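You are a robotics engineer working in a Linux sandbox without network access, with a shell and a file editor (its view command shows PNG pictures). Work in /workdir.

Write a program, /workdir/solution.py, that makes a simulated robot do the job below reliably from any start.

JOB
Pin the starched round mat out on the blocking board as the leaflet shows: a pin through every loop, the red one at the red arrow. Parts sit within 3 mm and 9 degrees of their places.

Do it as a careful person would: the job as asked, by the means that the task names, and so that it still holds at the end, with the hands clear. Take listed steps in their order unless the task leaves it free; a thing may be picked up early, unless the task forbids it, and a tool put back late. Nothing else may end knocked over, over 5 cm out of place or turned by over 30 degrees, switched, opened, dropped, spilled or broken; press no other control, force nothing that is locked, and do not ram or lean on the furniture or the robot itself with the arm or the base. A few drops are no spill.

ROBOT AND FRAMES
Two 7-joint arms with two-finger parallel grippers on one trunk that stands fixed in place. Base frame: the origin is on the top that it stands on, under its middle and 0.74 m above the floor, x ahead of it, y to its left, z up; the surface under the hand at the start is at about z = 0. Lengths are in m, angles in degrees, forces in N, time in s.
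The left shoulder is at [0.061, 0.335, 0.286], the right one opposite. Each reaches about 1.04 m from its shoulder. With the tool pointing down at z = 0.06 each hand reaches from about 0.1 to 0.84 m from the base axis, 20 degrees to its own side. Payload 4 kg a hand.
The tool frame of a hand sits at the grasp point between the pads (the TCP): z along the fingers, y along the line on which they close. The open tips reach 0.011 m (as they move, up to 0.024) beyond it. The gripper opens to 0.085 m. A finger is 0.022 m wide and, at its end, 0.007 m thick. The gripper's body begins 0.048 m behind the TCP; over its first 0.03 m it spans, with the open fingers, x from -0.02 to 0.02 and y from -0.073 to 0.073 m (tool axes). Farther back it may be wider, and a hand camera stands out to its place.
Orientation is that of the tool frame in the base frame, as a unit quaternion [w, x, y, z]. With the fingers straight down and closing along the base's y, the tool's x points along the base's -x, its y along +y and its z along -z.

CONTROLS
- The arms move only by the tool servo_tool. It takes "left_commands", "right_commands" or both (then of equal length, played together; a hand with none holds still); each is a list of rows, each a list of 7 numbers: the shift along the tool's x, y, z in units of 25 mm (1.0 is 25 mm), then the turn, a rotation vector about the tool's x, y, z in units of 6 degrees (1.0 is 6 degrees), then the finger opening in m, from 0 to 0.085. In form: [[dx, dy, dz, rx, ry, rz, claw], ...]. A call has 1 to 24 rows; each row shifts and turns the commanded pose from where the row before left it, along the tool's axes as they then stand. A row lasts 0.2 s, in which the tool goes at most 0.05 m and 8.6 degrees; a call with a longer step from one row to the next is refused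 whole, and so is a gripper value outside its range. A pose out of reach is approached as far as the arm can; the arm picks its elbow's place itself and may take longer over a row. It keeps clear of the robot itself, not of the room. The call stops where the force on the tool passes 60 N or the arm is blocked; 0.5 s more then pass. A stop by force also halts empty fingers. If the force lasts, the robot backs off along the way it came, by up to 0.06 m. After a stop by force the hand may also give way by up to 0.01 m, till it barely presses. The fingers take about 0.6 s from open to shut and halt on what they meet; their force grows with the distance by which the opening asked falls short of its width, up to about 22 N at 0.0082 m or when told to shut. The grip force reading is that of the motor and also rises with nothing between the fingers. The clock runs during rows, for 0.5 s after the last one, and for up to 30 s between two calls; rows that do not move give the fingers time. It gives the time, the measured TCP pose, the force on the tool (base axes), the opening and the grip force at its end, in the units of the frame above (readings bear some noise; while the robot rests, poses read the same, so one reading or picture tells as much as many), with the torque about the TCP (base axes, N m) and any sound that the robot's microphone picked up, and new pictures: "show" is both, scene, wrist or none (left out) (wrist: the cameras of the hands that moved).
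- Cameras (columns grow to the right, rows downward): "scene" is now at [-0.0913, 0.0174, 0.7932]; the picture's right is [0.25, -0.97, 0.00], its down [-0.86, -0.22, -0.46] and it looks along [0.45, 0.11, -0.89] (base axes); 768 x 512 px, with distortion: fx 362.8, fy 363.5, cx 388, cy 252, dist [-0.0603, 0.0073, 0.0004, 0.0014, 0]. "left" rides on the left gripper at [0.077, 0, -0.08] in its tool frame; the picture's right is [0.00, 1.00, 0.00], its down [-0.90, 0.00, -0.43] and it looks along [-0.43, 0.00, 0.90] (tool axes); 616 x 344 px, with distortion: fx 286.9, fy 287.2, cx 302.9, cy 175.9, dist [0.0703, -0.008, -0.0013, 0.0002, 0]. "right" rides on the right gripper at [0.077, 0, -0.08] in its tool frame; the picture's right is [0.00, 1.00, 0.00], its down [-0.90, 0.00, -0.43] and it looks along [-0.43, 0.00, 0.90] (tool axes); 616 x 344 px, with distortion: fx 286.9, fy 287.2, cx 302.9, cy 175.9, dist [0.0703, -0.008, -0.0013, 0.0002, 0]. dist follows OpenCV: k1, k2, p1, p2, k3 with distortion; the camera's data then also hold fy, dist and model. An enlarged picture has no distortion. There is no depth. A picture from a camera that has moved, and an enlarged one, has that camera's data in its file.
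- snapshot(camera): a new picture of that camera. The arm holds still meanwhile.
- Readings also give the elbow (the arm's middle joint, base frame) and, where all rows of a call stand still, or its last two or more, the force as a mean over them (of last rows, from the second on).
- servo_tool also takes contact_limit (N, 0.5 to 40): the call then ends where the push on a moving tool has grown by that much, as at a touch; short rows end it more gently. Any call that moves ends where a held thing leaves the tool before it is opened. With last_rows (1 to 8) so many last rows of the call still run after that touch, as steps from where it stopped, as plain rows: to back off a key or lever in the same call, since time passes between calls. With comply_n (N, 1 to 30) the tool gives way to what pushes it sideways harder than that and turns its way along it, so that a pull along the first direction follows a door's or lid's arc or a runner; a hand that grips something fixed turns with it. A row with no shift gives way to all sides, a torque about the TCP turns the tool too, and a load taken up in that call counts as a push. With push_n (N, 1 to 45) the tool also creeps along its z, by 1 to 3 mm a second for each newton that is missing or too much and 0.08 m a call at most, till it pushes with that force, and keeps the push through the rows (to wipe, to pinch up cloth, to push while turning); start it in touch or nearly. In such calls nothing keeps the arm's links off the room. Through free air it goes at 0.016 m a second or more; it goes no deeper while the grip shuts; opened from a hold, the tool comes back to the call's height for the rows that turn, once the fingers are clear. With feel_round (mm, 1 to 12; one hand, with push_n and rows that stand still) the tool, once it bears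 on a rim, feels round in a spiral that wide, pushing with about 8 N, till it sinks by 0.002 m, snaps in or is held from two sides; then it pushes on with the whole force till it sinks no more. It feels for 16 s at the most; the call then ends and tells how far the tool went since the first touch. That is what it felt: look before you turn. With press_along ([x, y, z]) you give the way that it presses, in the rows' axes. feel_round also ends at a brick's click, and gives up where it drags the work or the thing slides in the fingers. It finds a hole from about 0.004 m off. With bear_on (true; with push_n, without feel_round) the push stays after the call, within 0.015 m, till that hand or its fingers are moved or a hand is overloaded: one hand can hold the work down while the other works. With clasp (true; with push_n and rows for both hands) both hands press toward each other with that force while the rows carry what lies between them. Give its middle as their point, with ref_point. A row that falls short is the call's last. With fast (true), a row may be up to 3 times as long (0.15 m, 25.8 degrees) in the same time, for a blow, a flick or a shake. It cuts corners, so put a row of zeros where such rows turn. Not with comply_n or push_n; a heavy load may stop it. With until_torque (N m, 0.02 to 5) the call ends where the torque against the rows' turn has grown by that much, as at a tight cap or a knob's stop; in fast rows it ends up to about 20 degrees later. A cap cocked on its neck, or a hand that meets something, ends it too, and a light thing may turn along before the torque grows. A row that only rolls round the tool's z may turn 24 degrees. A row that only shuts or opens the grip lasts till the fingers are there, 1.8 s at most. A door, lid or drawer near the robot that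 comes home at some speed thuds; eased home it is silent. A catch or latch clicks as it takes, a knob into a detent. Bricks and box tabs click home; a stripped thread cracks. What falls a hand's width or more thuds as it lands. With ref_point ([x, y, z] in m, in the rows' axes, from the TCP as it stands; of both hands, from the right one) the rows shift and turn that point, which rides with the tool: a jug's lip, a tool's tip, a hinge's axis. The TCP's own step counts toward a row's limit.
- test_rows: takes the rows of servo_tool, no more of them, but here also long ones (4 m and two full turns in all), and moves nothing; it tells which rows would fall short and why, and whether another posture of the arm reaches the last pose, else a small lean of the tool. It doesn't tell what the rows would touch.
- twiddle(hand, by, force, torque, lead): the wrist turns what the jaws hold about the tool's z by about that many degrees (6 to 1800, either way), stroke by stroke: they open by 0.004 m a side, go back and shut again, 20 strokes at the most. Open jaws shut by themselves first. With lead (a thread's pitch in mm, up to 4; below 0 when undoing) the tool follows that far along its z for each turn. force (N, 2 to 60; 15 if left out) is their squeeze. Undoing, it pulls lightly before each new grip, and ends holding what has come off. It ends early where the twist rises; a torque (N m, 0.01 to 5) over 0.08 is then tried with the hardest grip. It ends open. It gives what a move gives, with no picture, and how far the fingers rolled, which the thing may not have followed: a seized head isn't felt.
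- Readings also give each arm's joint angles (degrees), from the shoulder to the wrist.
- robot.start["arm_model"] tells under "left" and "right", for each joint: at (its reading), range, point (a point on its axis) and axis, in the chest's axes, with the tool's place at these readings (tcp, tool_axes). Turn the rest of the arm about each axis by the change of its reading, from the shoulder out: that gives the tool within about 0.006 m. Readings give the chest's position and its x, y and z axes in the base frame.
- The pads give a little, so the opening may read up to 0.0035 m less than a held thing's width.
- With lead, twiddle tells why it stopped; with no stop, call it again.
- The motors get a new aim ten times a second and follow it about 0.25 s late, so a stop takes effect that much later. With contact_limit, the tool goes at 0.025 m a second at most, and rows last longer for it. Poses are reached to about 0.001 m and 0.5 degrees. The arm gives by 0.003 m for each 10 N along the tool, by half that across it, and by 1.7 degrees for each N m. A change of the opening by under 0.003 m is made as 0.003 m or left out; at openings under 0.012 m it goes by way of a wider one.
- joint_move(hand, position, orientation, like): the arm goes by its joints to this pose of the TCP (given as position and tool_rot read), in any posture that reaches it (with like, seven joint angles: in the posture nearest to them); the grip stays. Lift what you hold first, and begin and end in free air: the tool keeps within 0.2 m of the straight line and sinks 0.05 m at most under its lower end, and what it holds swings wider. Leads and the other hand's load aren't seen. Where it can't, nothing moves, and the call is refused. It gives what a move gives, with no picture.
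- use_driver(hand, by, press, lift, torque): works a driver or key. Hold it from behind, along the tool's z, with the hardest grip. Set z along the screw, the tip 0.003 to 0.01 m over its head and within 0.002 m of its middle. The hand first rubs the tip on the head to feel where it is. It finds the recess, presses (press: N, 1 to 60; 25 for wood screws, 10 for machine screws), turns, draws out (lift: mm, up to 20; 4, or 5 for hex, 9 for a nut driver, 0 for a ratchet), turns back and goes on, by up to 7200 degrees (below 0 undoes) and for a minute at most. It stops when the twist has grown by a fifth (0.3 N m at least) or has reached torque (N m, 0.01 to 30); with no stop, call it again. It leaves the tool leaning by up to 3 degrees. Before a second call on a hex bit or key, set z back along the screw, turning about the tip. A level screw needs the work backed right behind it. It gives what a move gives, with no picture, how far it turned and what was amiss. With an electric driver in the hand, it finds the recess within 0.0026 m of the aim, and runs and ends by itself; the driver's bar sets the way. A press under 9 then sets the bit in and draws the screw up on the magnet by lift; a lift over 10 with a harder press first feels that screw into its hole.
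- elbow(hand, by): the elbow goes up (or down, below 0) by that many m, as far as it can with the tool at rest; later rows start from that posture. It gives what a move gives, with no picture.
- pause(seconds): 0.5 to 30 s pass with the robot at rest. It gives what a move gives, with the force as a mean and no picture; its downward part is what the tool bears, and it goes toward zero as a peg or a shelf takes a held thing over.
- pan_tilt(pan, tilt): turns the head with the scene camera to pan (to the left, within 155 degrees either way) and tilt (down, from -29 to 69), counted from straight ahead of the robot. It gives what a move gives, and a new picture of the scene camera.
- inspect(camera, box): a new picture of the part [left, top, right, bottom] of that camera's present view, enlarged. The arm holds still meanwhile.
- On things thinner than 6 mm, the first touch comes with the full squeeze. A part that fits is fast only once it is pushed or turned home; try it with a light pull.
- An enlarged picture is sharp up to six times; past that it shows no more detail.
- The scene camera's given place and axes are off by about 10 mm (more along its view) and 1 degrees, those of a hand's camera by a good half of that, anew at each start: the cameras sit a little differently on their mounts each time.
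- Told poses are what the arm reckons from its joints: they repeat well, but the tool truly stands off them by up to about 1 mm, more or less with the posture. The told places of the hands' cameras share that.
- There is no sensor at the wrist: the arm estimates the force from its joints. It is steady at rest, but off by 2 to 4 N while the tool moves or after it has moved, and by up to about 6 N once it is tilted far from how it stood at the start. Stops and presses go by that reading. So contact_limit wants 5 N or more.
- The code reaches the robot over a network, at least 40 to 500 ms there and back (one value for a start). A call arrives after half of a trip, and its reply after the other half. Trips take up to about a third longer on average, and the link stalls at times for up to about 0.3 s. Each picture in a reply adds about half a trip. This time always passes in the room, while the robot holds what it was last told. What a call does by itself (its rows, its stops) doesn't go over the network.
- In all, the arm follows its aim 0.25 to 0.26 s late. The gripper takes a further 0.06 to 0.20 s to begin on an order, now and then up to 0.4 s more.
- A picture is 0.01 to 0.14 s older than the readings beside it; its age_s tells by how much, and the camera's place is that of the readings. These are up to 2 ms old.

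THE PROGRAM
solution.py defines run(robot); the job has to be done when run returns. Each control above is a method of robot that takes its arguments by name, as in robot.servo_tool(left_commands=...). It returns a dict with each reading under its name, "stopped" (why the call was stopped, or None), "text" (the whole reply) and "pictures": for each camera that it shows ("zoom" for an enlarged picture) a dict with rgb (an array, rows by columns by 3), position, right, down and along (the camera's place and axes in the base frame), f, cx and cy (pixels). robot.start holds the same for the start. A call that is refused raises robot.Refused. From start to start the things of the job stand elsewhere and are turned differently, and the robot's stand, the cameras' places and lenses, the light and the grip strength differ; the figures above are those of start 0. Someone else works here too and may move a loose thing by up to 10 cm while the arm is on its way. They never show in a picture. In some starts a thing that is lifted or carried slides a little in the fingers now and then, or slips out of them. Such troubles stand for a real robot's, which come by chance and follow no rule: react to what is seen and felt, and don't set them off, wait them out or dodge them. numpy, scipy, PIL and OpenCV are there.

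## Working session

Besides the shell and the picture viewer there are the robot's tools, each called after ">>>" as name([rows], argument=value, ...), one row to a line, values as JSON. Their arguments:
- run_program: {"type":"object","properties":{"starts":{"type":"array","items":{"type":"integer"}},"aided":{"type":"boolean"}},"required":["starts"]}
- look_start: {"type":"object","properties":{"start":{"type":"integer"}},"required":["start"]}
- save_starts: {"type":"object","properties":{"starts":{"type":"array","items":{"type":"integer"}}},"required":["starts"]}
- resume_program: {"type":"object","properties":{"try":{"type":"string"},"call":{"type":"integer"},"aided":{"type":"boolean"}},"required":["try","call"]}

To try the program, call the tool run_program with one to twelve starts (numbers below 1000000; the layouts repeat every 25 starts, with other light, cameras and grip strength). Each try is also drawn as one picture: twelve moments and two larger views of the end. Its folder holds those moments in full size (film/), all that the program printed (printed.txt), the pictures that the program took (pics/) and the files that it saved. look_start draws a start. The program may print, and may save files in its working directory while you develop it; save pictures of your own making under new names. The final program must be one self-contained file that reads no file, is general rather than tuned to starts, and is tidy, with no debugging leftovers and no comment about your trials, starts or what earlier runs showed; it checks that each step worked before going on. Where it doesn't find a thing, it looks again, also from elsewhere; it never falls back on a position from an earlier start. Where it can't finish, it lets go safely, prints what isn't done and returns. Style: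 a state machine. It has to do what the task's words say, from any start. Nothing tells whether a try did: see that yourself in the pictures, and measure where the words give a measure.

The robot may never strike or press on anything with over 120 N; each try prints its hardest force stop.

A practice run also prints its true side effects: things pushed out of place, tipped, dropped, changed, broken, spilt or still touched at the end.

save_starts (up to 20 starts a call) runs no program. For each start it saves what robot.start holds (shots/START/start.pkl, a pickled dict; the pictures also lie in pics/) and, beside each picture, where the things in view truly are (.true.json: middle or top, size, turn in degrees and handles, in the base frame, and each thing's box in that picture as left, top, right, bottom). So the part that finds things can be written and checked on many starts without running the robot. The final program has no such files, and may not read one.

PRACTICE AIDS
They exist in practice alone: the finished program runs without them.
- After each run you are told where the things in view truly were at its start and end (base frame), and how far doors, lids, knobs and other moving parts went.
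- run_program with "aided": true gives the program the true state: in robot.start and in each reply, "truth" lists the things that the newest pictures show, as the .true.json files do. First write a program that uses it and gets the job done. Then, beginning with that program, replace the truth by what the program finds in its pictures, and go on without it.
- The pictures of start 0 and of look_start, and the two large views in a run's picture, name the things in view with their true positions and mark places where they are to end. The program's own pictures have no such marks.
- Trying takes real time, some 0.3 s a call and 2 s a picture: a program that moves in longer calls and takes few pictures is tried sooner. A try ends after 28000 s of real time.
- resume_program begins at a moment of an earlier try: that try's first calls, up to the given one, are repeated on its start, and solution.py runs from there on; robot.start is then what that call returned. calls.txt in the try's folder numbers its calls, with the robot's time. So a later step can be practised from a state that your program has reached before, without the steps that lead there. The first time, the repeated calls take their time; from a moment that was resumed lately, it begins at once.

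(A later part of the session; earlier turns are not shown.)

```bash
    """The loose pins in a picture; their axes too where it is close enough to tell."""
    middle = view.on_level(view.size / 2, 0.01)
    excluded = np.zeros(view.hue.shape, np.uint8)
    half, edge = LEAFLET_WIDTH / 2, BOARD_SIDE / 2
    leaflet = [(0, -half, 0), (0, half, 0), (LEAFLET_DEPTH, half, LEAFLET_TOP),
               (LEAFLET_DEPTH, -half, LEAFLET_TOP)]
    arrow = [(edge + 0.002, -0.025, 0), (edge - 0.018, 0, 0), (edge + 0.002, 0.025, 0)]
    for corners in (apply(world.leaflet, leaflet), apply(world.board, arrow)):
        cv2.fillPoly(excluded, [view.project(corners).astype(np.int32)], 1)
    for pin in world.placed_pins():
        excluded[head_area(view, pin, 0.003)] = 1
    pins = []
    for colour in ("red", "blue"):
        mask = pin_mask(view, colour, middle) & (excluded == 0)
        count, labels = cv2.connectedComponents(mask.astype(np.uint8))
        for label in range(1, count):
            pins += pins_in_patch(view, colour, labels == label, world.support)
    return [pin for pin in pins
            if all(pin.head @ outward < distance for outward, distance in world.walls)]


def pins_in_patch(view, colour, blob, support):
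    pins = []
    for _ in range(3):
        pixels = np.argwhere(blob)[:, ::-1]
        if len(pixels) < 12:
            break
        raised = support(view.on_level(pixels.mean(0), 0.03)) > 0
        pin = Pin(colour, view.on_level(pixels.mean(0), 0.031 if raised else HEAD_RADIUS))
        pixel = view.pixel_size(pin.head)
        if not 6e-5 < len(pixels) * pixel ** 2 < 1.3e-3:
            break
        if pixel < 0.0005:
            fitted, share = resting_pin(view, colour, blob, support)
            pin = fitted if share > 0.62 else pin
        pins.append(pin)
        if pin.axis is None:
            break
        blob = opened(blob & ~head_area(view, pin), 0.003 / pixel) > 0
    return pins


'''
open('src/50_parts.py','w').write(s)

s=open('src/60_world.py').read()
s=s.replace("self.loose + list(self.placed.values())","self.loose + self.placed_pins()")
s=s.replace('''    def room_distance''','''    def placed_pins(self):
        return [Pin(colour, at_height(self.hole(index), HEAD_IN_BOARD), -UP)
                for index, colour in self.placed.items()]

    def note_pins(self, view):
        """Brings the list of loose pins up to date with a picture; returns those seen in it."""
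        unmatched, seen = list(self.loose), []
        for found in find_pins(view, self):
            ray = unit(found.head - view.eye)
            misses = {pin: length(np.cross(pin.head - view.eye, ray))
                      for pin in unmatched if pin.colour == found.colour}
            pin = min(misses, key=misses.get, default=None)
            if pin is None or misses[pin] > 0.014:
                pin = found
            else:
                unmatched.remove(pin)
                whole = view.sees(found.head + ring(0.014)).all()
                if found.axis is not None or whole and (pin.axis is None or misses[pin] > 0.005):
                    pin.head, pin.axis = found.head, found.axis
            seen.append(pin)
        self.loose = seen + [pin for pin in unmatched
                             if not view.sees(pin.head + ring(0.008)).all()
                             or pin.axis is not None
                             and view.sample(view.mask(pin.colour), pin.head) > 0.5
                             and all(length(pin.head - other.head) > 0.011 for other in seen)]
        return seen

    def room_distance''')
open('src/60_world.py','w').write(s)
E
cat > src/75_plans.py <<'E'
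# ---------------------------------------------------------------- choosing grips and places

SIDE_OPENING, END_OPENING, LOOP_OPENING = 0.026, 0.05, 0.032
SETTING_LEANS = (55, 50)
APPROACH, LIFT, SIGHT_HEIGHT = 0.04, 0.045, 0.075


@dataclass
class Grip:
    """A way to take a pin: the tool's pose, the opening before and the gap once it is held."""
    tool: np.ndarray
    opening: float
    width: float
    cost: float


def backed(tool, distance):
    """A tool pose drawn back along its fingers."""
    return shifted(tool, -distance * tool[:3, 2])


def held_angle(held):
    """The angle of a held pin from the fingers' direction toward the camera's side."""
    return np.degrees(np.arctan2(held.axis[0], held.axis[2]))


def ready_to_set(held):
    """Whether a held pin can be stood upright and reaches far enough past the fingers."""
    return abs(held.axis[1]) < 0.1 and 8 < held_angle(held) < 43 and free_shaft(held) > 0.012


def free_shaft(held):
    """How far the tip of a held pin reaches past the fingers."""
    return ((held.tip - finger_points(2 * HEAD_RADIUS)) @ held.axis).min()


def low_pad_point(lean):
    """The point of the pads for the axis of a lying pin, with the tips just off the surface."""
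    pads = grid(np.zeros(3), FINGER_HALF, 0.0002)[..., [0, 2, 1]] + (FINGER_TIP - FINGER_HALF) * UP
    heights = pads @ hand_rotation(0, lean)[2]
    return pads[abs(heights - heights.min() - (HEAD_RADIUS - 0.0012)) < 0.00011].mean(0)


def setting_grip(pin, lean=SETTING_LEANS[0]):
    """The grip on a lying pin after which the hand can stand it upright."""
    tool = pose_through(hand_rotation(bearing(pin.axis), lean), low_pad_point(lean),
                        pin.head - 0.0025 * pin.axis)
    return Grip(tool, SIDE_OPENING, 2 * HEAD_RADIUS, 0.05 * (SETTING_LEANS[0] - lean))


def pin_grips(pin):
    """Every way to take a pin, whether or not there is room for it."""
    yaw, width, middle = bearing(pin.axis), 2 * HEAD_RADIUS, np.array([0, 0, 0.02])
    if pin.axis[2] < -0.95:
        return [Grip(pose_through(hand_rotation(azimuth, lean), middle, pin.head), opening, width,
                     0.02 * abs(lean + 32) + (opening < SIDE_OPENING))
                for azimuth in range(0, 360, 15) for lean in (-32, -22, -14)
                for opening in (SIDE_OPENING, 0.021)]
    leans = (0, 15, -15, 30, -30, 42, 55)
    if abs(pin.axis[2]) > 0.3:
        azimuths = range(0, 360, 30) if pin.axis[2] > 0.95 else (yaw, yaw + 180)
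        return [Grip(pose_through(hand_rotation(azimuth, lean), low_pad_point(lean), pin.head),
                     SIDE_OPENING, width, 3 - 0.05 * lean * (pin.axis[2] > 0.7))
                for azimuth in azimuths for lean in leans]
    grips = [setting_grip(pin, lean) for lean in SETTING_LEANS]
    for lean, flip in itertools.product(leans, (0, 180)):
        point, cost = low_pad_point(lean), 3 + 0.012 * abs(lean)
        for offset, opening in itertools.product((0, 0.005, -0.005, 0.009), (SIDE_OPENING, 0.02)):
            tool = pose_through(hand_rotation(yaw + flip, lean), point, pin.head + offset * pin.axis)
            grips.append(Grip(tool, opening, width,
                              cost + 120 * abs(offset) + 0.6 * (opening < SIDE_OPENING)))
        tool = pose_through(hand_rotation(yaw + 90 + flip, lean), point,
                            pin.head + (PIN_TIP - HEAD_HALF) / 2 * pin.axis)
        grips += [Grip(tool, opening, PIN_TIP + HEAD_HALF, cost + 1.5 + (opening < END_OPENING))
                  for opening in (END_OPENING, 0.044)]
    return grips


def grip_path(tool):
    """The poses of a grip: before it, at it, and lifted."""
    return [backed(tool, APPROACH), backed(tool, APPROACH / 2), backed(tool, APPROACH / 5), tool,
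            shifted(tool, LIFT / 3 * UP), shifted(tool, LIFT * UP)]


def path_cost(arm, path, opening, ignore=(), origin=None):
    """The cost of a short run of tool poses and the posture for it; None if it is blocked."""
    rooms = arm.world.clearance(np.array(path), opening, ignore)
    postures = arm.postures(path, origin) if rooms.min() > 0.0005 and rooms[0] > 0.003 else []
    if not postures:
        return None
    return postures[0][0] + 2.5 * np.exp(-rooms.min() / 0.004), postures[0][1]


def ranked(options):
    return [option for _, option in sorted(options, key=lambda entry: entry[0])]


def usable_grips(arm, pin):
    """The grips on a pin for which there is room, the best first."""
    options = []
    for grip in sorted(pin_grips(pin), key=lambda grip: grip.cost):
        if len(options) >= 4 and grip.cost > min(cost for cost, _ in options):
            break
        found = path_cost(arm, grip_path(grip.tool), grip.opening, [pin])
        if found:
            options.append((grip.cost + found[0] + pin.tries * arm.random.uniform(), grip))
    return ranked(options)


def laying_pose(held, pin):
    """The tool pose that lays a held pin on the table where the given pin lies."""
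    if abs(held.axis[1]) > 0.5:
        lean = min(range(-30, 56, 5), key=lambda lean: length(
            (low_pad_point(lean) - held.head)[[0, 2]]))
    else:
        lean = np.clip(np.copysign(90, held_angle(held)) - held_angle(held), -35, 57)
    azimuth = bearing(pin.axis) - bearing(hand_rotation(0, lean) @ held.axis)
    tool = pose_through(hand_rotation(azimuth, lean), held.head, pin.head)
    laid = held.moved(tool)
    lowest = min(apply(tool, finger_points(0.014))[:, 2].min(), laid.tip[2],
                 laid.head[2] - HEAD_RADIUS - HEAD_HALF * abs(laid.axis[2]))
    return shifted(tool, (0.0005 - lowest) * UP)


def laying_places(arm, held):
    """Tool poses that lay a held pin where it can be taken for setting, the best first."""
    world, here = arm.world, arm.tool[:3, 3]
    spots = world.bare_table + HEAD_RADIUS * UP
    room = np.minimum(world.things_distance(spots), world.room_distance(spots) - 0.02)
    spots = spots[room > 0.04][np.argsort((length(spots - here) - 3 * np.minimum(room, 0.08))[
        room > 0.04])]
    options = []
    for spot in spots:
        for yaw in range(0, 360, 20):
            pin = Pin(held.colour, spot, heading(yaw))
            taking = grip_path(setting_grip(pin).tool)
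            if world.clearance(np.array(taking), SIDE_OPENING).min() < 0.012:
                continue
            tool = laying_pose(held, pin)
            first = path_cost(arm, [shifted(tool, LIFT * UP), tool], END_OPENING)
            second = first and path_cost(arm, taking, SIDE_OPENING, origin=first[1])
            if second:
                options.append((first[0] + second[0], tool))
        if len(options) >= 30:
            break
    return ranked(options)


def setting_pose(held, azimuth, target):
    """The tool pose that holds a pin upright with its tip at the target."""
    return pose_through(hand_rotation(azimuth, -held_angle(held)), held.tip, target)


def setting_depth(held):
    """How deep the tip can go before the fingers or the head would touch the mat."""
    return min(free_shaft(held), PIN_TIP - HEAD_HALF) - MAT_THICK - 0.0012


def setting_azimuths(arm, held, hole):
    """The sides from which the hand can set a held pin in a hole, the best first."""
    options = []
    for azimuth in range(0, 360, 10):
        deep = setting_pose(held, azimuth, hole - setting_depth(held) * UP)
        path = [setting_pose(held, azimuth, hole + height * UP) for height in (SIGHT_HEIGHT, 0.03)]
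        found = path_cost(arm, path + [deep, backed(deep, APPROACH)], SIDE_OPENING + 0.006,
                          ("mat", "board"))
        if found:
            options.append((found[0], azimuth))
    return ranked(options)


def mat_rim(mat):
    """Spheres round the mat's rim."""
    points = apply(mat, OUTER_RING * heading(np.arange(0, 360, 12.0)))
    return np.c_[points, np.full(len(points), 0.009)]


def mat_carries(arm):
    """Ways to carry the mat by a loop, the best first, as (tool in the mat's frame, turn)."""
    world, options = arm.world, []
    mat = world.mat
    for index, flip in itertools.product(range(LOOPS), (0, 180)):
        outward = heading(index * 360 / LOOPS)
        loop = apply(mat, OUTER_RING * outward)
        floor = max(world.support(point, mat=False) for point in loop + ring(0.025))
        below = np.clip(loop[2] - floor - 0.0004, 0.001, 0.0045)
        grip = pose_through(hand_rotation(bearing(outward) + flip, 0), FINGER_TIP * UP,
                            (MAT_RADIUS + 0.002 + FINGER_HALF) * outward - below * UP)
        for yaw in range(0, 360, 360 // LOOPS):
            goal = mat_goal(world.board, yaw)
            if pose_gap(mat, goal)[1] > 60:
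                continue
            height = carry_height(world)
            ends = [level_pose(end[:3, 3], bearing(end[:3, 0]), height) for end in (mat, goal)]
            way = [blend(*ends, share) for share in np.linspace(0, 1, 5)]
            rim = np.array([mat_rim(frame)[:, :3] for frame in way])
            room = np.minimum(world.room_distance(rim),
                              length((rim - arm.shape.shoulder)[..., :2]) - 0.055).min(1)
            path = [backed(mat @ grip, APPROACH)] + [frame @ grip for frame in [mat, *way, goal]]
            found = (room.min() > min(0.02, room[0], room[-1]) - 0.002
                     and path_cost(arm, path, LOOP_OPENING, ("mat", "board")))
            if found:
                options.append((found[0] + pose_gap(mat, goal)[1] / 100 - 300 * below, (grip, yaw)))
    return ranked(options)


def mat_goal(board, yaw):
    return board @ pose(turn("z", yaw), MAT_THICK / 2 * UP)


def carry_height(world):
    """The mat is only nudged if it already lies flat on the board, else lifted over everything."""
    loops = apply(inverse(world.board) @ world.mat, ring(OUTER_RING))
    flat = abs(loops[:, 2] - MAT_THICK / 2).max() < 0.001
    return world.mat[2, 3] if flat and length(loops.mean(0)) < 0.03 else STAND_TOP + 0.025


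E
python3 - <<'E'
s=open('/workdir/src/60_world.py').read()
s=s.replace("def support(self, point):","def support(self, point, mat=True):").replace("if self.mat is not None and length((point","if mat and self.mat is not None and length((point")
s=s.replace("self.trunk, self.other_arm = None, None","self.trunk, self.other_arm, self.bare_table = None, None, None")
open('/workdir/src/60_world.py','w').write(s)
s=open('/workdir/src/75_plans.py').read()
s=s.replace("def low_pad_point","@functools.cache\ndef low_pad_point")
open('/workdir/src/75_plans.py','w').write(s)
s=open('/workdir/src/10_geometry.py').read()
s=s.replace("import itertools","import functools\nimport itertools")
open('/workdir/src/10_geometry.py','w').write(s)
E
cat > src/55_held.py <<'E'
def fit_held_pin(view, tool, held):
    return held


E
cat > src/80_job.py <<'E'
# ---------------------------------------------------------------- the job

MAX_SETBACKS, MAX_SETBACKS_IN_A_ROW, MAX_STEPS = 70, 16, 500


class Job:
    """A state machine: each state is a method that does one step and returns the next state."""

    def __init__(self, robot):
        self.rig, self.world = Rig(robot), World()
        self.arm, self.idle = Arm(self.rig, "left", self.world), Arm(self.rig, "right", self.world)
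        self.world.trunk = (np.zeros(3), camera_pose(self.rig.lenses["scene"])[:3, 3])
        self.calibrated = self.mat_in_place = self.finished = False
        self.pin = self.held = self.carry = self.unchecked = None
        self.setbacks = self.setbacks_in_a_row = 0

    def run(self):
        state = self.survey_room
        for _ in range(MAX_STEPS):
            try:
                state = state()
            except Setback as setback:
                print(f"{state.__name__}: {setback}")
                self.setbacks += 1
                self.setbacks_in_a_row += 1
                state = self.recover
            if (state is None or self.setbacks > MAX_SETBACKS
                    or self.setbacks_in_a_row > MAX_SETBACKS_IN_A_ROW):
                break
        self.leave()

    # ---- looking

    def close_up(self, points, margin):
        return self.rig.close_up(self.arm.hand, points, margin)

    def first_reached(self, arm, options, path_of, failure):
        """Travels to the start of the first option's path that the arm can get to."""
        for option in options[:5]:
            path = path_of(option)
            if arm.travel(path[0], path[1:]):
                return option
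        raise Setback(failure)

    def view_from(self, target, distance, leans=(15, 0, 30, -15, 45, 60),
                  azimuths=range(0, 360, 20)):
        """Brings the hand's camera to look at a point from this distance."""
        arm, options = self.arm, []
        sight = apply(self.rig.mounts[arm.hand], distance * unit(np.array([0, -0.15, 1])))
        for rank, lean in enumerate(leans):
            tools = np.array([pose_through(hand_rotation(azimuth, lean), sight, target)
                              for azimuth in azimuths])
            for tool in tools[self.world.clearance(tools, arm.gap) > 0.02]:
                options += [(cost + 0.25 * rank, tool) for cost, _ in arm.postures([tool])[:1]]
        self.first_reached(arm, ranked(options), lambda tool: [tool], "no place to look from")

    def park(self, arm):
        """Raises a hand in front of its own shoulder, out of the head camera's way."""
        options = []
        for reach, side, azimuth in itertools.product((0.22, 0.3), (0, -25, 25), range(0, 360, 30)):
            tool = pose(hand_rotation(azimuth, 0),
                        arm.shape.shoulder + reach * heading(side) + 0.07 * UP)
            if self.world.clearance(tool, arm.gap) > 0.03:
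                options += [(cost + abs(side) / 50 + 4 * reach, tool)
                            for cost, _ in arm.postures([tool])[:1]]
        self.first_reached(arm, ranked(options), lambda tool: [tool], "no place to park")

    def map_room(self, view):
        """Notes the walls, the leaflet, the pin block and the bare table round the board."""
        world = self.world
        world.walls = find_walls(view, world.board) or world.walls
        leaflet = find_leaflet(view, world.board, world.walls[0]) if world.walls else None
        if leaflet is not None:
            world.leaflet = leaflet
        self.note_block([view])
        spots = apply(world.board, grid(-BOARD_TOP * UP, 0.36, 0.03)).reshape(-1, 3)
        surroundings = spots[:, None] + np.r_[ring(0.025), ring(0.05)]
        bare = view.sample(table_mask(view, world.board) * view.open, surroundings).mean(1) > 0.75
        world.bare_table = spots[bare & (spots @ world.walls[0][0] > world.walls[0][1] - 0.7)
                                 if world.walls else bare]

    def note_block(self, views):
        block = find_slab(views, "block", BLOCK_SIZE, BLOCK_TOP, self.world.board[:3, 3], 0.5,
                          neutral=("blue", "red"))
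        if block is not None:
            self.world.block = block

    def track_board(self):
        """Checks with the head camera whether the board has moved; True if it has."""
        world = self.world
        view = self.rig.close_up("scene", world.board[:3, 3] + ring(0.24), 0)
        rough = find_slab([view], "wood", (BOARD_SIDE, BOARD_SIDE), BOARD_TOP, world.board[:3, 3],
                          0.33, neutral=("pink", "brown", "yellow", "red", "blue"))
        board = None if rough is None else fit_board(view, rough)
        if board is None:
            return False
        board = min((board @ pose(turn("z", 90 * k), 0) for k in range(4)),
                    key=lambda side: pose_gap(side, world.board)[1])
        moved = length(apply(board, ring(0.1)) - apply(world.board, ring(0.1))).max() > 0.004
        if moved:
            world.board = board
        return moved

    def look_at_board(self):
        """Measures the board from above, and returns the picture."""
        for _ in range(2):
            self.view_from(self.world.board[:3, 3], 0.3)
            view = self.close_up(self.world.board[:3, 3] + ring(0.14), 0)
            board = fit_board(view, self.world.board)
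            if board is not None:
                self.world.board = board
                return view
            self.park(self.arm)
            self.track_board()
        raise Setback("the board is not where it was")

    def next_hole(self):
        return next((entry for entry in PIN_ORDER if entry[0] not in self.world.placed), None)

    # ---- getting ready

    def survey_room(self):
        rig, world = self.rig, self.world
        pan, tilt = rig.robot.start["head pan, tilt"]
        for swing in (0, 20, -20, 40):
            wide = (rig.turn_head(pan + swing, tilt) if swing or self.setbacks
                    else rig.view("scene", rig.lenses["scene"]))
            world.board, _ = find_board([wide])
            if world.board is None:
                continue
            close = rig.close_up("scene", apply(world.board, ring(0.14)), 0.005)
            found = calibrate([close], world.board, 0.01, 1)
            if found:
                rig.corrections["scene"], world.board, _ = found
                wide.frame = wide.told @ rig.corrections["scene"]
            self.map_room(wide)
            if world.leaflet is not None:
                break
        else:
            raise Setback("the board and the leaflet are not in sight")
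        middle = find_mat_roughly([wide], STAND_TOP)
        world.mat = None if middle is None else level_pose(middle, 0, STAND_TOP + MAT_THICK / 2)
        world.other_arm = rig.spheres(self.arm.hand)
        try:
            self.park(self.idle)
        finally:
            world.other_arm = rig.spheres(self.idle.hand)
        return self.calibrate_cameras

    def calibrate_cameras(self):
        rig, world, views = self.rig, self.world, []
        first = bearing(self.arm.tool[:3, 0])
        steep, flat = (-15, -5, 5), (48, 38, 28)
        for side, leans, distance in ((0, steep, 0.3), (0, flat, 0.25), (90, flat, 0.28),
                                      (90, steep, 0.24), (180, flat, 0.24), (180, steep, 0.27),
                                      (270, flat, 0.27), (270, steep, 0.27)):
            if len(views) == 5:
                break
            with contextlib.suppress(Setback):
                self.view_from(world.board[:3, 3], distance, leans,
                               first + side + np.array([-20, 0, 20]))
                views.append(self.close_up(apply(world.board, ring(0.135)), 0.005))
        board, arrow_seen = find_board(views) if views else (None, False)
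        found = arrow_seen and calibrate(views, board, 0.008, 1)
        if not found or found[2] > 0.0008:
            raise Setback("the board's holes and arrow do not show clearly")
        rig.corrections[self.arm.hand], world.board, _ = found
        self.park(self.arm)
        close = rig.close_up("scene", apply(world.board, ring(0.15)), 0.005)
        found = calibrate([close], world.board, 0.01, 1e-5)
        if not found or found[2] > 0.0005 or length(found[0][:3, 3]) > 0.07:
            raise Setback("the two cameras do not agree on the board")
        rig.corrections["scene"] = found[0]
        self.map_room(rig.snapshot("scene"))
        self.calibrated = True
        return self.locate_mat

    # ---- the mat

    def locate_mat(self):
        world = self.world
        self.park(self.arm)
        self.track_board()
        view = self.rig.close_up("scene", world.board[:3, 3] + ring(0.36), 0)
        middle = find_mat_roughly([view], 0.035)
        if middle is None:
            middle = find_mat_roughly([self.rig.snapshot("scene")], 0.035)
        if middle is None:
            raise Setback("the mat is not in sight")
        world.mat = level_pose(middle, 0, STAND_TOP)
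        world.note_pins(view)
        self.view_from(middle, 0.28)
        view = self.close_up(middle + ring(0.12), 0.005)
        mat = find_mat(view, middle)
        if mat is None:
            raise Setback("the mat is not where it was seen")
        world.mat = mat
        if abs(apply(mat, ring(OUTER_RING))[:, 2] - STAND_TOP).max() < 0.004:
            world.stand = mat[:3, 3] if world.stand is None else world.stand
        return self.check_mat if mat_error(mat, world.board) < 0.004 else self.grip_mat

    def grip_mat(self):
        arm, world = self.arm, self.world
        arm.grip(LOOP_OPENING)

        def path_of(carry):
            frames = [blend(world.mat, mat_goal(world.board, carry[1]), share)
                      for share in np.linspace(0, 1, 5)]
            return [backed(world.mat @ carry[0], APPROACH)] + [f @ carry[0] for f in frames]

        grip, yaw = self.first_reached(arm, mat_carries(arm), path_of, "no loop can be reached")
        view = self.rig.snapshot(arm.hand)
        mat, share = fit_mat(view, mat_rays(view), world.mat,
                             np.array([0.01, 0.01, 1e-5, 1e-4, 1e-4, 0.1]))
        if share < 0.6 or pose_gap(mat @ grip, world.mat @ grip)[0] > 0.005:
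            raise Setback("the mat has moved")
        self.approach(mat @ grip)
        if not 0.011 < arm.grip(0) < 0.02:
            arm.grip(LOOP_OPENING)
            raise Setback("the fingers missed the loop")
        self.carry = (inverse(arm.tool) @ mat, yaw, carry_height(world))
        return self.lay_mat

    def lay_mat(self):
        arm, world = self.arm, self.world
        held, yaw, height = self.carry

        def carry_to(frame, z, speed, touch=None):
            target = level_pose(frame[:3, 3], bearing(frame[:3, 0]), z) @ inverse(held)
            reached = arm.glide(target, speed, touch)
            if arm.gap < 0.008:
                raise Setback("the mat slipped from the fingers")
            return reached

        if height > MAT_TOP:
            carry_to(world.mat, height, 0.03)
            carry_to(mat_goal(world.board, yaw), height, 0.06)
            if self.track_board():
                carry_to(mat_goal(world.board, yaw), height, 0.06)
            carry_to(mat_goal(world.board, yaw), MAT_TOP + 0.008, 0.04)
            view = self.rig.snapshot(arm.hand)
            mat, share = fit_mat(view, mat_rays(view), arm.tool @ held,
                                 np.array([0.01, 0.01, 0.003, 0.02, 0.02, 0.1]),
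                                 (0.005, 0.002, 0.0005))
            if share > 0.6:
                held = inverse(arm.tool) @ level_pose(mat[:3, 3], bearing(mat[:3, 0]),
                                                      (arm.tool @ held)[2, 3])
            tips_below = FINGER_TIP - held[2, 3]
            height = BOARD_TOP + max(tips_below, MAT_THICK / 2) + 0.0004
        carry_to(mat_goal(world.board, yaw), height, 0.01, touch=6)
        world.mat = level_pose((arm.tool @ held)[:3, 3], bearing((arm.tool @ held)[:3, 0]),
                               BOARD_TOP + MAT_THICK / 2)
        self.let_go(LOOP_OPENING)
        return self.check_mat

    def check_mat(self):
        world = self.world
        view = self.look_at_board()
        mat = find_mat(view, world.mat[:3, 3])
        if mat is None:
            raise Setback("the mat does not show on the board")
        world.mat = mat
        self.mat_in_place = mat_error(mat, world.board) < 0.0013 + 0.0002 * self.setbacks_in_a_row
        if self.mat_in_place:
            self.setbacks_in_a_row = 0
            return self.search_pins
        self.setbacks_in_a_row += 1
        return self.grip_mat

    # ---- the pins

    def search_pins(self):
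        """Looks from more and more places until a pin of the colour needed next shows."""
        world, colour = self.world, self.next_hole()[1]
        middle = world.board[:3, 3]
        self.park(self.arm)
        self.track_board()
        head_view = self.rig.close_up("scene", middle + 0.12 * world.walls[1][0] + ring(0.34), 0)
        world.note_pins(head_view)
        places = [] if world.block is None else [world.block[:3, 3]]
        places += [middle, *(middle + 0.28 * heading(np.arange(90, 450, 45.0)))]
        for place in places:
            with contextlib.suppress(Setback):
                self.view_from(place, 0.34)
                view = self.rig.snapshot(self.arm.hand)
                self.note_block([view, head_view])
                world.note_pins(view)
            if any(pin.colour == colour for pin in world.loose):
                return self.choose_pin
        world.note_pins(self.rig.snapshot("scene"))
        raise Setback(f"no loose {colour} pin is in sight")

    def choose_pin(self):
        world = self.world
        if self.next_hole() is None:
            return self.check_all
        pins = [pin for pin in world.loose if pin.colour == self.next_hole()[1]]
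        if not pins:
            return self.search_pins
        self.pin = min(pins, key=lambda pin: (pin.tries, length(pin.head - world.board[:3, 3])))
        return self.inspect_pin

    def inspect_pin(self):
        arm, world, pin = self.arm, self.world, self.pin
        pin.tries += 1
        self.view_from(pin.head, 0.19)
        view = self.close_up(pin.head, 0.05)
        if pin not in world.note_pins(view):
            world.loose = [other for other in world.loose if other is not pin]
            world.note_pins(self.rig.snapshot(arm.hand))
            raise Setback("the pin is no longer there")
        if pin.axis is None or pin.tries > 2:
            self.view_from(pin.head, 0.19, (45, -15, 60),
                           bearing(arm.tool[:3, 0]) + np.array([-120, -90, -60, 60, 90, 120]))
            found, share = pin_from_two_views([view, self.close_up(pin.head, 0.04)], pin.colour,
                                              pin.head)
            if share < 0.4:
                raise Setback("how the pin lies does not show")
            pin.head, pin.axis = found.head, found.axis
        return self.grip_pin

    def grip_pin(self):
        arm, world, pin = self.arm, self.world, self.pin
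        if arm.opening != SIDE_OPENING:
            arm.grip(SIDE_OPENING)
        grip = self.first_reached(arm, usable_grips(arm, pin), lambda grip: grip_path(grip.tool),
                                  "there is no room to grip the pin")
        view = self.close_up(pin.head, 0.022)
        outline = view.outline(pin_mask(view, pin.colour, pin.head))
        found, share = fit_pin([(view, outline)], pin, 1e-4, 0.004 if pin.axis[2] > -0.95 else 0.02)
        if (share < 0.4 or length(found.head - pin.head) > 0.005
                or angle_between(found.axis, pin.axis) > 12):
            pin.axis = None
            raise Setback("the pin has moved")
        swing = turn("z", (bearing(found.axis) - bearing(pin.axis)) * (abs(pin.axis[2]) < 0.9))
        tool = pose(swing, found.head - swing @ pin.head) @ grip.tool
        pin.head, pin.axis = found.head, found.axis
        if arm.opening != grip.opening:
            arm.grip(grip.opening)
        self.approach(tool)
        held = pin.moved(inverse(arm.tool))
        if not -0.004 < arm.grip(0) - grip.width < 0.002:
            arm.grip(grip.opening)
            raise Setback("the fingers missed the pin")
        if abs(held.axis[1]) < 0.5:
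            held.head, held.axis = held.head * [1, 0, 1], unit(held.axis * [1, 0, 1])
        self.held = held
        world.loose.remove(pin)
        arm.load = np.array([[*held.head, 0.012], [*held.tip, 0.003]])
        arm.glide(shifted(arm.aim, LIFT * UP), 0.05)
        if arm.gap < 0.008:
            raise Setback("the pin slipped from the fingers")
        return self.set_pin if ready_to_set(held) else self.lay_pin

    def lay_pin(self):
        """Lays the held pin on the table so that it can be gripped for setting."""
        arm, held = self.arm, self.held
        tool = self.first_reached(arm, laying_places(arm, held),
                                  lambda tool: [shifted(tool, LIFT * UP), tool],
                                  "there is no room to lay the pin down")
        arm.glide(shifted(tool, 0.015 * UP))
        arm.glide(tool, 0.012, touch=5)
        laid = held.moved(arm.tool)
        self.pin = Pin(held.colour, at_height(laid.head, HEAD_RADIUS),
                       heading(bearing(laid.axis)))
        self.world.loose.append(self.pin)
        self.let_go(END_OPENING if arm.gap > 0.02 else SIDE_OPENING)
        return self.grip_pin

    def set_pin(self):
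        arm, world = self.arm, self.world
        index, colour = self.next_hole()
        hole = world.hole(index)
        azimuth = self.first_reached(
            arm, setting_azimuths(arm, self.held, hole),
            lambda azimuth: [setting_pose(self.held, azimuth, hole + height * UP)
                             for height in (SIGHT_HEIGHT, 0.03, -0.01)],
            "the hole cannot be reached")
        hole = find_hole(self.close_up(hole, 0.016), hole)
        if hole is None:
            if self.track_board():
                return self.set_pin
            raise Setback("the hole does not show through its loop")
        arm.glide(setting_pose(self.held, azimuth, hole + 0.012 * UP))
        for ahead, aside in ((0, 0), (1.6, 0), (-1.6, 0), (0, 1.5), (0, -1.5), (3, 0), (-3, 0)):
            pin = self.held.moved(arm.tool)
            held = fit_held_pin(self.close_up([pin.head - HEAD_HALF * pin.axis, pin.tip], 0.008),
                                arm.tool, self.held)
            self.held = held or self.held
            if held is None or not ready_to_set(held):
                break
            target = hole + (ahead * heading(azimuth) + aside * heading(azimuth + 90)) / 1000
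            if self.insert(azimuth, target):
                world.placed[index], self.unchecked = colour, index
                self.let_go(SIDE_OPENING)
                return self.check_pin
            arm.glide(setting_pose(held, azimuth, target + 0.012 * UP), 0.04)
        arm.glide(shifted(arm.aim, 0.03 * UP))
        raise Setback("the pin did not go in")

    def insert(self, azimuth, target):
        """Lowers the held pin's tip at the target; True if the shaft has entered a hole."""
        arm, held = self.arm, self.held
        arm.glide(setting_pose(held, azimuth, target + 0.007 * UP), 0.04)
        deep = setting_pose(held, azimuth, target - setting_depth(held) * UP)

        def depth():
            return BOARD_TOP - apply(arm.tool, held.tip)[2]

        if not arm.glide(deep, 0.007, touch=5) and depth() > 0.002:
            arm.glide(deep, 0.007, touch=9)
        if arm.gap < 0.008:
            raise Setback("the pin slipped from the fingers")
        return depth() > 0.0055

    def check_pin(self):
        """Looks whether the pin that was just let go stands in its hole, fully down."""
        world, index = self.world, self.unchecked
        colour = world.placed.pop(index)
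        self.unchecked = None
        expected = Pin(colour, at_height(world.hole(index), HEAD_IN_BOARD), -UP)
        view = self.close_up(expected.head, 0.022)
        outline = view.outline(pin_mask(view, colour, expected.head))
        pin, share = fit_pin([(view, outline)], expected, 0.005, 0.1)
        print('check_pin', index, ((pin.head - expected.head) * 1000).round(1), round(angle_between(pin.axis, -UP)), round(share, 2))
        world.placed[index] = colour
        self.setbacks_in_a_row = 0
        return self.choose_pin

    def check_all(self):
        self.look_at_board()
        self.finished = True
        return None

    # ---- shared moves, recovery and the end

    def approach(self, tool):
        """Brings the open fingers round a thing, stopping at a touch."""
        arm = self.arm
        arm.glide(backed(tool, 0.75 * APPROACH))
        if arm.glide(backed(tool, 0.004), 0.025, touch=6) and arm.glide(tool, 0.008, touch=5):
            return
        if pose_gap(arm.tool, tool)[0] > 0.0025:
            arm.glide(backed(tool, APPROACH))
            raise Setback("the fingers met something on their way")
        arm.glide(shifted(arm.aim, 0.0005 * UP))

    def let_go(self, opening):
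        self.arm.grip(opening)
        self.held = self.carry = self.arm.load = None
        self.arm.glide(backed(self.arm.aim, APPROACH), 0.06)

    def recover(self):
        """Gets the hand clear after a setback and works out where to go on."""
        arm = self.arm
        if not self.calibrated:
            return self.survey_room
        if self.carry and arm.gap > 0.008:
            arm.glide(shifted(arm.aim, -0.06 * UP), 0.015, touch=5)
            self.let_go(LOOP_OPENING)
        dropped = self.held is not None and arm.grip(0) < 0.008
        if dropped or self.carry:
            self.held = self.carry = arm.load = None
        low = 0.085 - arm.tool[2, 3]
        if low > 0:
            arm.glide(shifted(arm.aim, low * UP), 0.025, touch=15)
        if self.held is not None:
            return self.lay_pin
        if not self.mat_in_place:
            return self.locate_mat
        return self.search_pins if dropped else self.choose_pin

    def leave(self):
        with contextlib.suppress(Setback):
            self.park(self.arm)
        print("done" if self.finished else "NOT done", self.setbacks)


def run(robot):
    Job(robot).run()
E
python3 - <<'E'
s=open('/workdir/src/70_arm.py').read()
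s=s.replace('''        """Goes through free air to a pose, in a posture from which the poses in then follow."""''','''        """Goes through free air to a pose, in a posture from which the poses in then follow.

        Returns False, without moving, if there is no free way.
        """''')
s=s.replace('''            raise Setback("no free way for the arm")''','''            return False''')
s=s.replace('''                    raise

''','''                    raise
        return True

''')
open('/workdir/src/70_arm.py','w').write(s)
s=open('/workdir/src/10_geometry.py').read()
s=s.replace("import functools","import contextlib\nimport functools")
open('/workdir/src/10_geometry.py','w').write(s)
E
cat > dev_trace.py <<'E'


def _wrap_states():
    import functools
    for n in ['survey_room','calibrate_cameras','locate_mat','grip_mat','lay_mat','check_mat','search_pins','inspect_pin','grip_pin','lay_pin','set_pin','insert','check_pin','press_pin','check_all','recover']:
        if not hasattr(Job,n): continue
        def mk(f):
            @functools.wraps(f)
            def g(self,*a):
                TR.write(f"[{len(REC.log)-1}] t={self.rig.readings['t']} {f.__name__}\n"); TR.flush()
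                SNAP.append((len(REC.log)-1,f.__name__,_pk.dumps(dict(corr=self.rig.corrections,world={k:([vars(p) for p in v] if k=='loose' else v) for k,v in vars(self.world).items()},held=self.held and vars(self.held),pin=self.pin and vars(self.pin),args=a))))
                try: return f(self,*a)
                except Setback as e:
                    TR.write(f"   SETBACK {e}\n"); raise
                finally: _pk.dump(SNAP,open('snap.pkl','wb'))
            return g
        setattr(Job,n,mk(getattr(Job,n)))
    def spy(n,fmt):
        f=globals()[n]
        def g(*a,**k):
            r=f(*a,**k); TR.write(f"   {n} {fmt(a,r)}\n"); TR.flush(); return r
        globals()[n]=g
    spy('mat_error',lambda a,r:round(r*1000,2))
    spy('calibrate',lambda a,r:r and (len(a[0]),(r[0][:3,3]*1000).round(1),r[1][:2,3].round(4),bearing(r[1][:3,0]).round(2),round(r[2]*1000,2)))
    spy('find_hole',lambda a,r:None if r is None else ((r-a[1])*1000).round(1))
    spy('fit_held_pin',lambda a,r:r and (((r.tip-a[2].tip)*1000).round(1),round(held_angle(r)-held_angle(a[2]),1)))
TR=open('trace.txt','w'); SNAP=[]
_wrap_states()
E
./build.sh dev_rec.py dev_trace.py; python3 -c "import sol"; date
```

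```text
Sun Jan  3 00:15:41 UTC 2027
```

>>> run_program(starts=[0,20], aided=true)

```text
start 0: the program ran to its end; ended at 217 s after 132 calls; force stops 0; side effects: none; picture: runs/009_start0/film.png
truly, at the start (base frame, m): blocking board middle [0.348, 0.105, 0.01], turned 169.0 degrees; starched round mat middle [0.265, -0.139, 0.048], turned -74.0 degrees; red blocking pin middle [0.339, 0.304, 0.007], turned 105.0 degrees; blue blocking pin middle [0.37, 0.449, 0.007], turned 5.0 degrees; blue blocking pin middle [0.424, 0.304, 0.007], turned 133.0 degrees; blue blocking pin middle [0.43, 0.488, 0.007], turned -14.0 degrees; blue blocking pin middle [0.415, 0.356, 0.024], turned 90.0 degrees; blue blocking pin middle [0.5, 0.473, 0.007], turned 98.0 degrees; blue blocking pin middle [0.475, 0.299, 0.007], turned -49.0 degrees; blue blocking pin middle [0.248, 0.491, 0.007], turned 13.0 degrees; blue blocking pin middle [0.255, 0.298, 0.007], turned 58.0 degrees; blue blocking pin middle [0.335, 0.396, 0.024], turned 90.0 degrees; pin block middle [0.375, 0.375, 0.01], turned -90.0 degrees; leaflet middle [0.629, 0.126, 0.133], turned -92.0 degrees
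truly, at the end (base frame, m): blocking board middle [0.348, 0.105, 0.01], turned 169.0 degrees; starched round mat middle [0.349, 0.106, 0.022], turned -83.0 degrees; red blocking pin middle [0.549, -0.501, 0.007], turned -74.0 degrees; blue blocking pin middle [0.37, 0.449, 0.007], turned 5.0 degrees; blue blocking pin middle [0.424, 0.304, 0.007], turned 133.0 degrees; blue blocking pin middle [0.43, 0.488, 0.007], turned -14.0 degrees; blue blocking pin middle [0.415, 0.356, 0.024], turned 90.0 degrees; blue blocking pin middle [0.5, 0.473, 0.007], turned 98.0 degrees; blue blocking pin middle [0.475, 0.299, 0.007], turned -49.0 degrees; blue blocking pin middle [0.335, 0.396, 0.024], turned 90.0 degrees; drying stand middle [0.265, -0.139, 0.023], turned 95.0 degrees; leaflet middle [0.629, 0.126, 0.133], turned -92.0 degrees; wooden peg middle [0.345, -0.47, 0.058], turned 90.0 degrees; wooden peg middle [0.395, -0.47, 0.058], turned 90.0 degrees; wooden peg middle [0.345, -0.52, 0.058], turned 90.0 degrees; steel spindle middle [0.45, -0.495, 0.059], turned 90.0 degrees
lay_pin: stopped (left hand): the held thing left the tool; the commanded pose is now the measured one
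inspect_pin: the pin is no longer there
search_pins: joint_move was refused: it found no way there; nothing moved
search_pins: joint_move was refused: it found no way there; nothing moved
search_pins: joint_move was refused: it found no way there; nothing moved
search_pins: joint_move was refused: it found no way there; nothing moved
search_pins: joint_move was refused: it found no way there; nothing moved
search_pins: joint_move was refused: it found no way there; nothing moved
search_pins: joint_move was refused: it found no way there; nothing moved
search_pins: joint_move was refused: it found no way there; nothing moved
search_pins: joint_move was refused: it found no way there; nothing moved
search_pins: joint_move was refused: it found no way there; nothing moved
search_pins: joint_move was refused: it found no way there; nothing moved
search_pins: joint_move was refused: it found no way there; nothing moved
search_pins: joint_move was refused: it found no way there; nothing moved
search_pins: joint_move was refused: it found no way there; nothing moved
search_pins: joint_move was refused: it found no way there; nothing moved
NOT done 17
real 203 cpu 19

start 20: the program ran to its end; ended at 225 s after 166 calls; force stops 0; side effects: none; picture: runs/009_start20/film.png
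truly, at the start (base frame, m): blocking board middle [0.328, 0.361, 0.01], turned -88.0 degrees; starched round mat middle [0.327, 0.12, 0.048], turned -95.0 degrees; red blocking pin middle [0.285, 0.604, 0.024], turned 90.0 degrees; blue blocking pin middle [0.272, 0.71, 0.007], turned -125.0 degrees; blue blocking pin middle [0.234, 0.528, 0.007], turned -79.0 degrees; blue blocking pin middle [0.44, 0.71, 0.007], turned 11.0 degrees; blue blocking pin middle [0.365, 0.606, 0.024], turned 90.0 degrees; blue blocking pin middle [0.473, 0.651, 0.007], turned 144.0 degrees; blue blocking pin middle [0.447, 0.55, 0.007], turned 68.0 degrees; blue blocking pin middle [0.075, 0.612, 0.007], turned -164.0 degrees; blue blocking pin middle [0.245, 0.604, 0.024], turned 90.0 degrees; blue blocking pin middle [0.285, 0.646, 0.024], turned 90.0 degrees; pin block middle [0.325, 0.625, 0.01], turned -90.0 degrees; wooden peg middle [0.345, -0.22, 0.058], turned 90.0 degrees; wooden peg middle [0.295, -0.22, 0.058], turned 90.0 degrees; steel spindle middle [0.4, -0.245, 0.059], turned 90.0 degrees
truly, at the end (base frame, m): blocking board middle [0.328, 0.361, 0.01], turned -88.0 degrees; starched round mat middle [0.329, 0.363, 0.022], turned -88.0 degrees; red blocking pin middle [0.285, 0.604, 0.024], turned 90.0 degrees; blue blocking pin middle [0.272, 0.71, 0.007], turned -125.0 degrees; blue blocking pin middle [0.234, 0.528, 0.007], turned -79.0 degrees; blue blocking pin middle [0.44, 0.71, 0.007], turned 11.0 degrees; blue blocking pin middle [0.365, 0.606, 0.024], turned 90.0 degrees; blue blocking pin middle [0.473, 0.651, 0.007], turned 144.0 degrees; blue blocking pin middle [0.447, 0.55, 0.007], turned 68.0 degrees; blue blocking pin middle [0.245, 0.604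, 0.024], turned 90.0 degrees; blue blocking pin middle [0.285, 0.646, 0.024], turned 90.0 degrees; wooden peg middle [0.295, -0.27, 0.058], turned 90.0 degrees; wooden peg middle [0.345, -0.27, 0.058], turned 90.0 degrees; wooden peg middle [0.295, -0.22, 0.058], turned 90.0 degrees; wooden peg middle [0.345, -0.22, 0.058], turned 90.0 degrees; steel spindle middle [0.4, -0.245, 0.059], turned 90.0 degrees
check_mat: the mat does not show on the board
check_mat: the mat does not show on the board
check_mat: the mat does not show on the board
check_mat: the mat does not show on the board
locate_mat: the mat is not where it was seen
locate_mat: the mat is not where it was seen
check_mat: the mat does not show on the board
locate_mat: the mat is not where it was seen
check_mat: the mat does not show on the board
check_mat: the mat does not show on the board
check_mat: the mat does not show on the board
check_mat: the mat does not show on the board
check_mat: the mat does not show on the board
check_mat: the mat does not show on the board
check_mat: the mat does not show on the board
check_mat: the mat does not show on the board
check_mat: the mat does not show on the board
NOT done 17
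real 238 cpu 41
```

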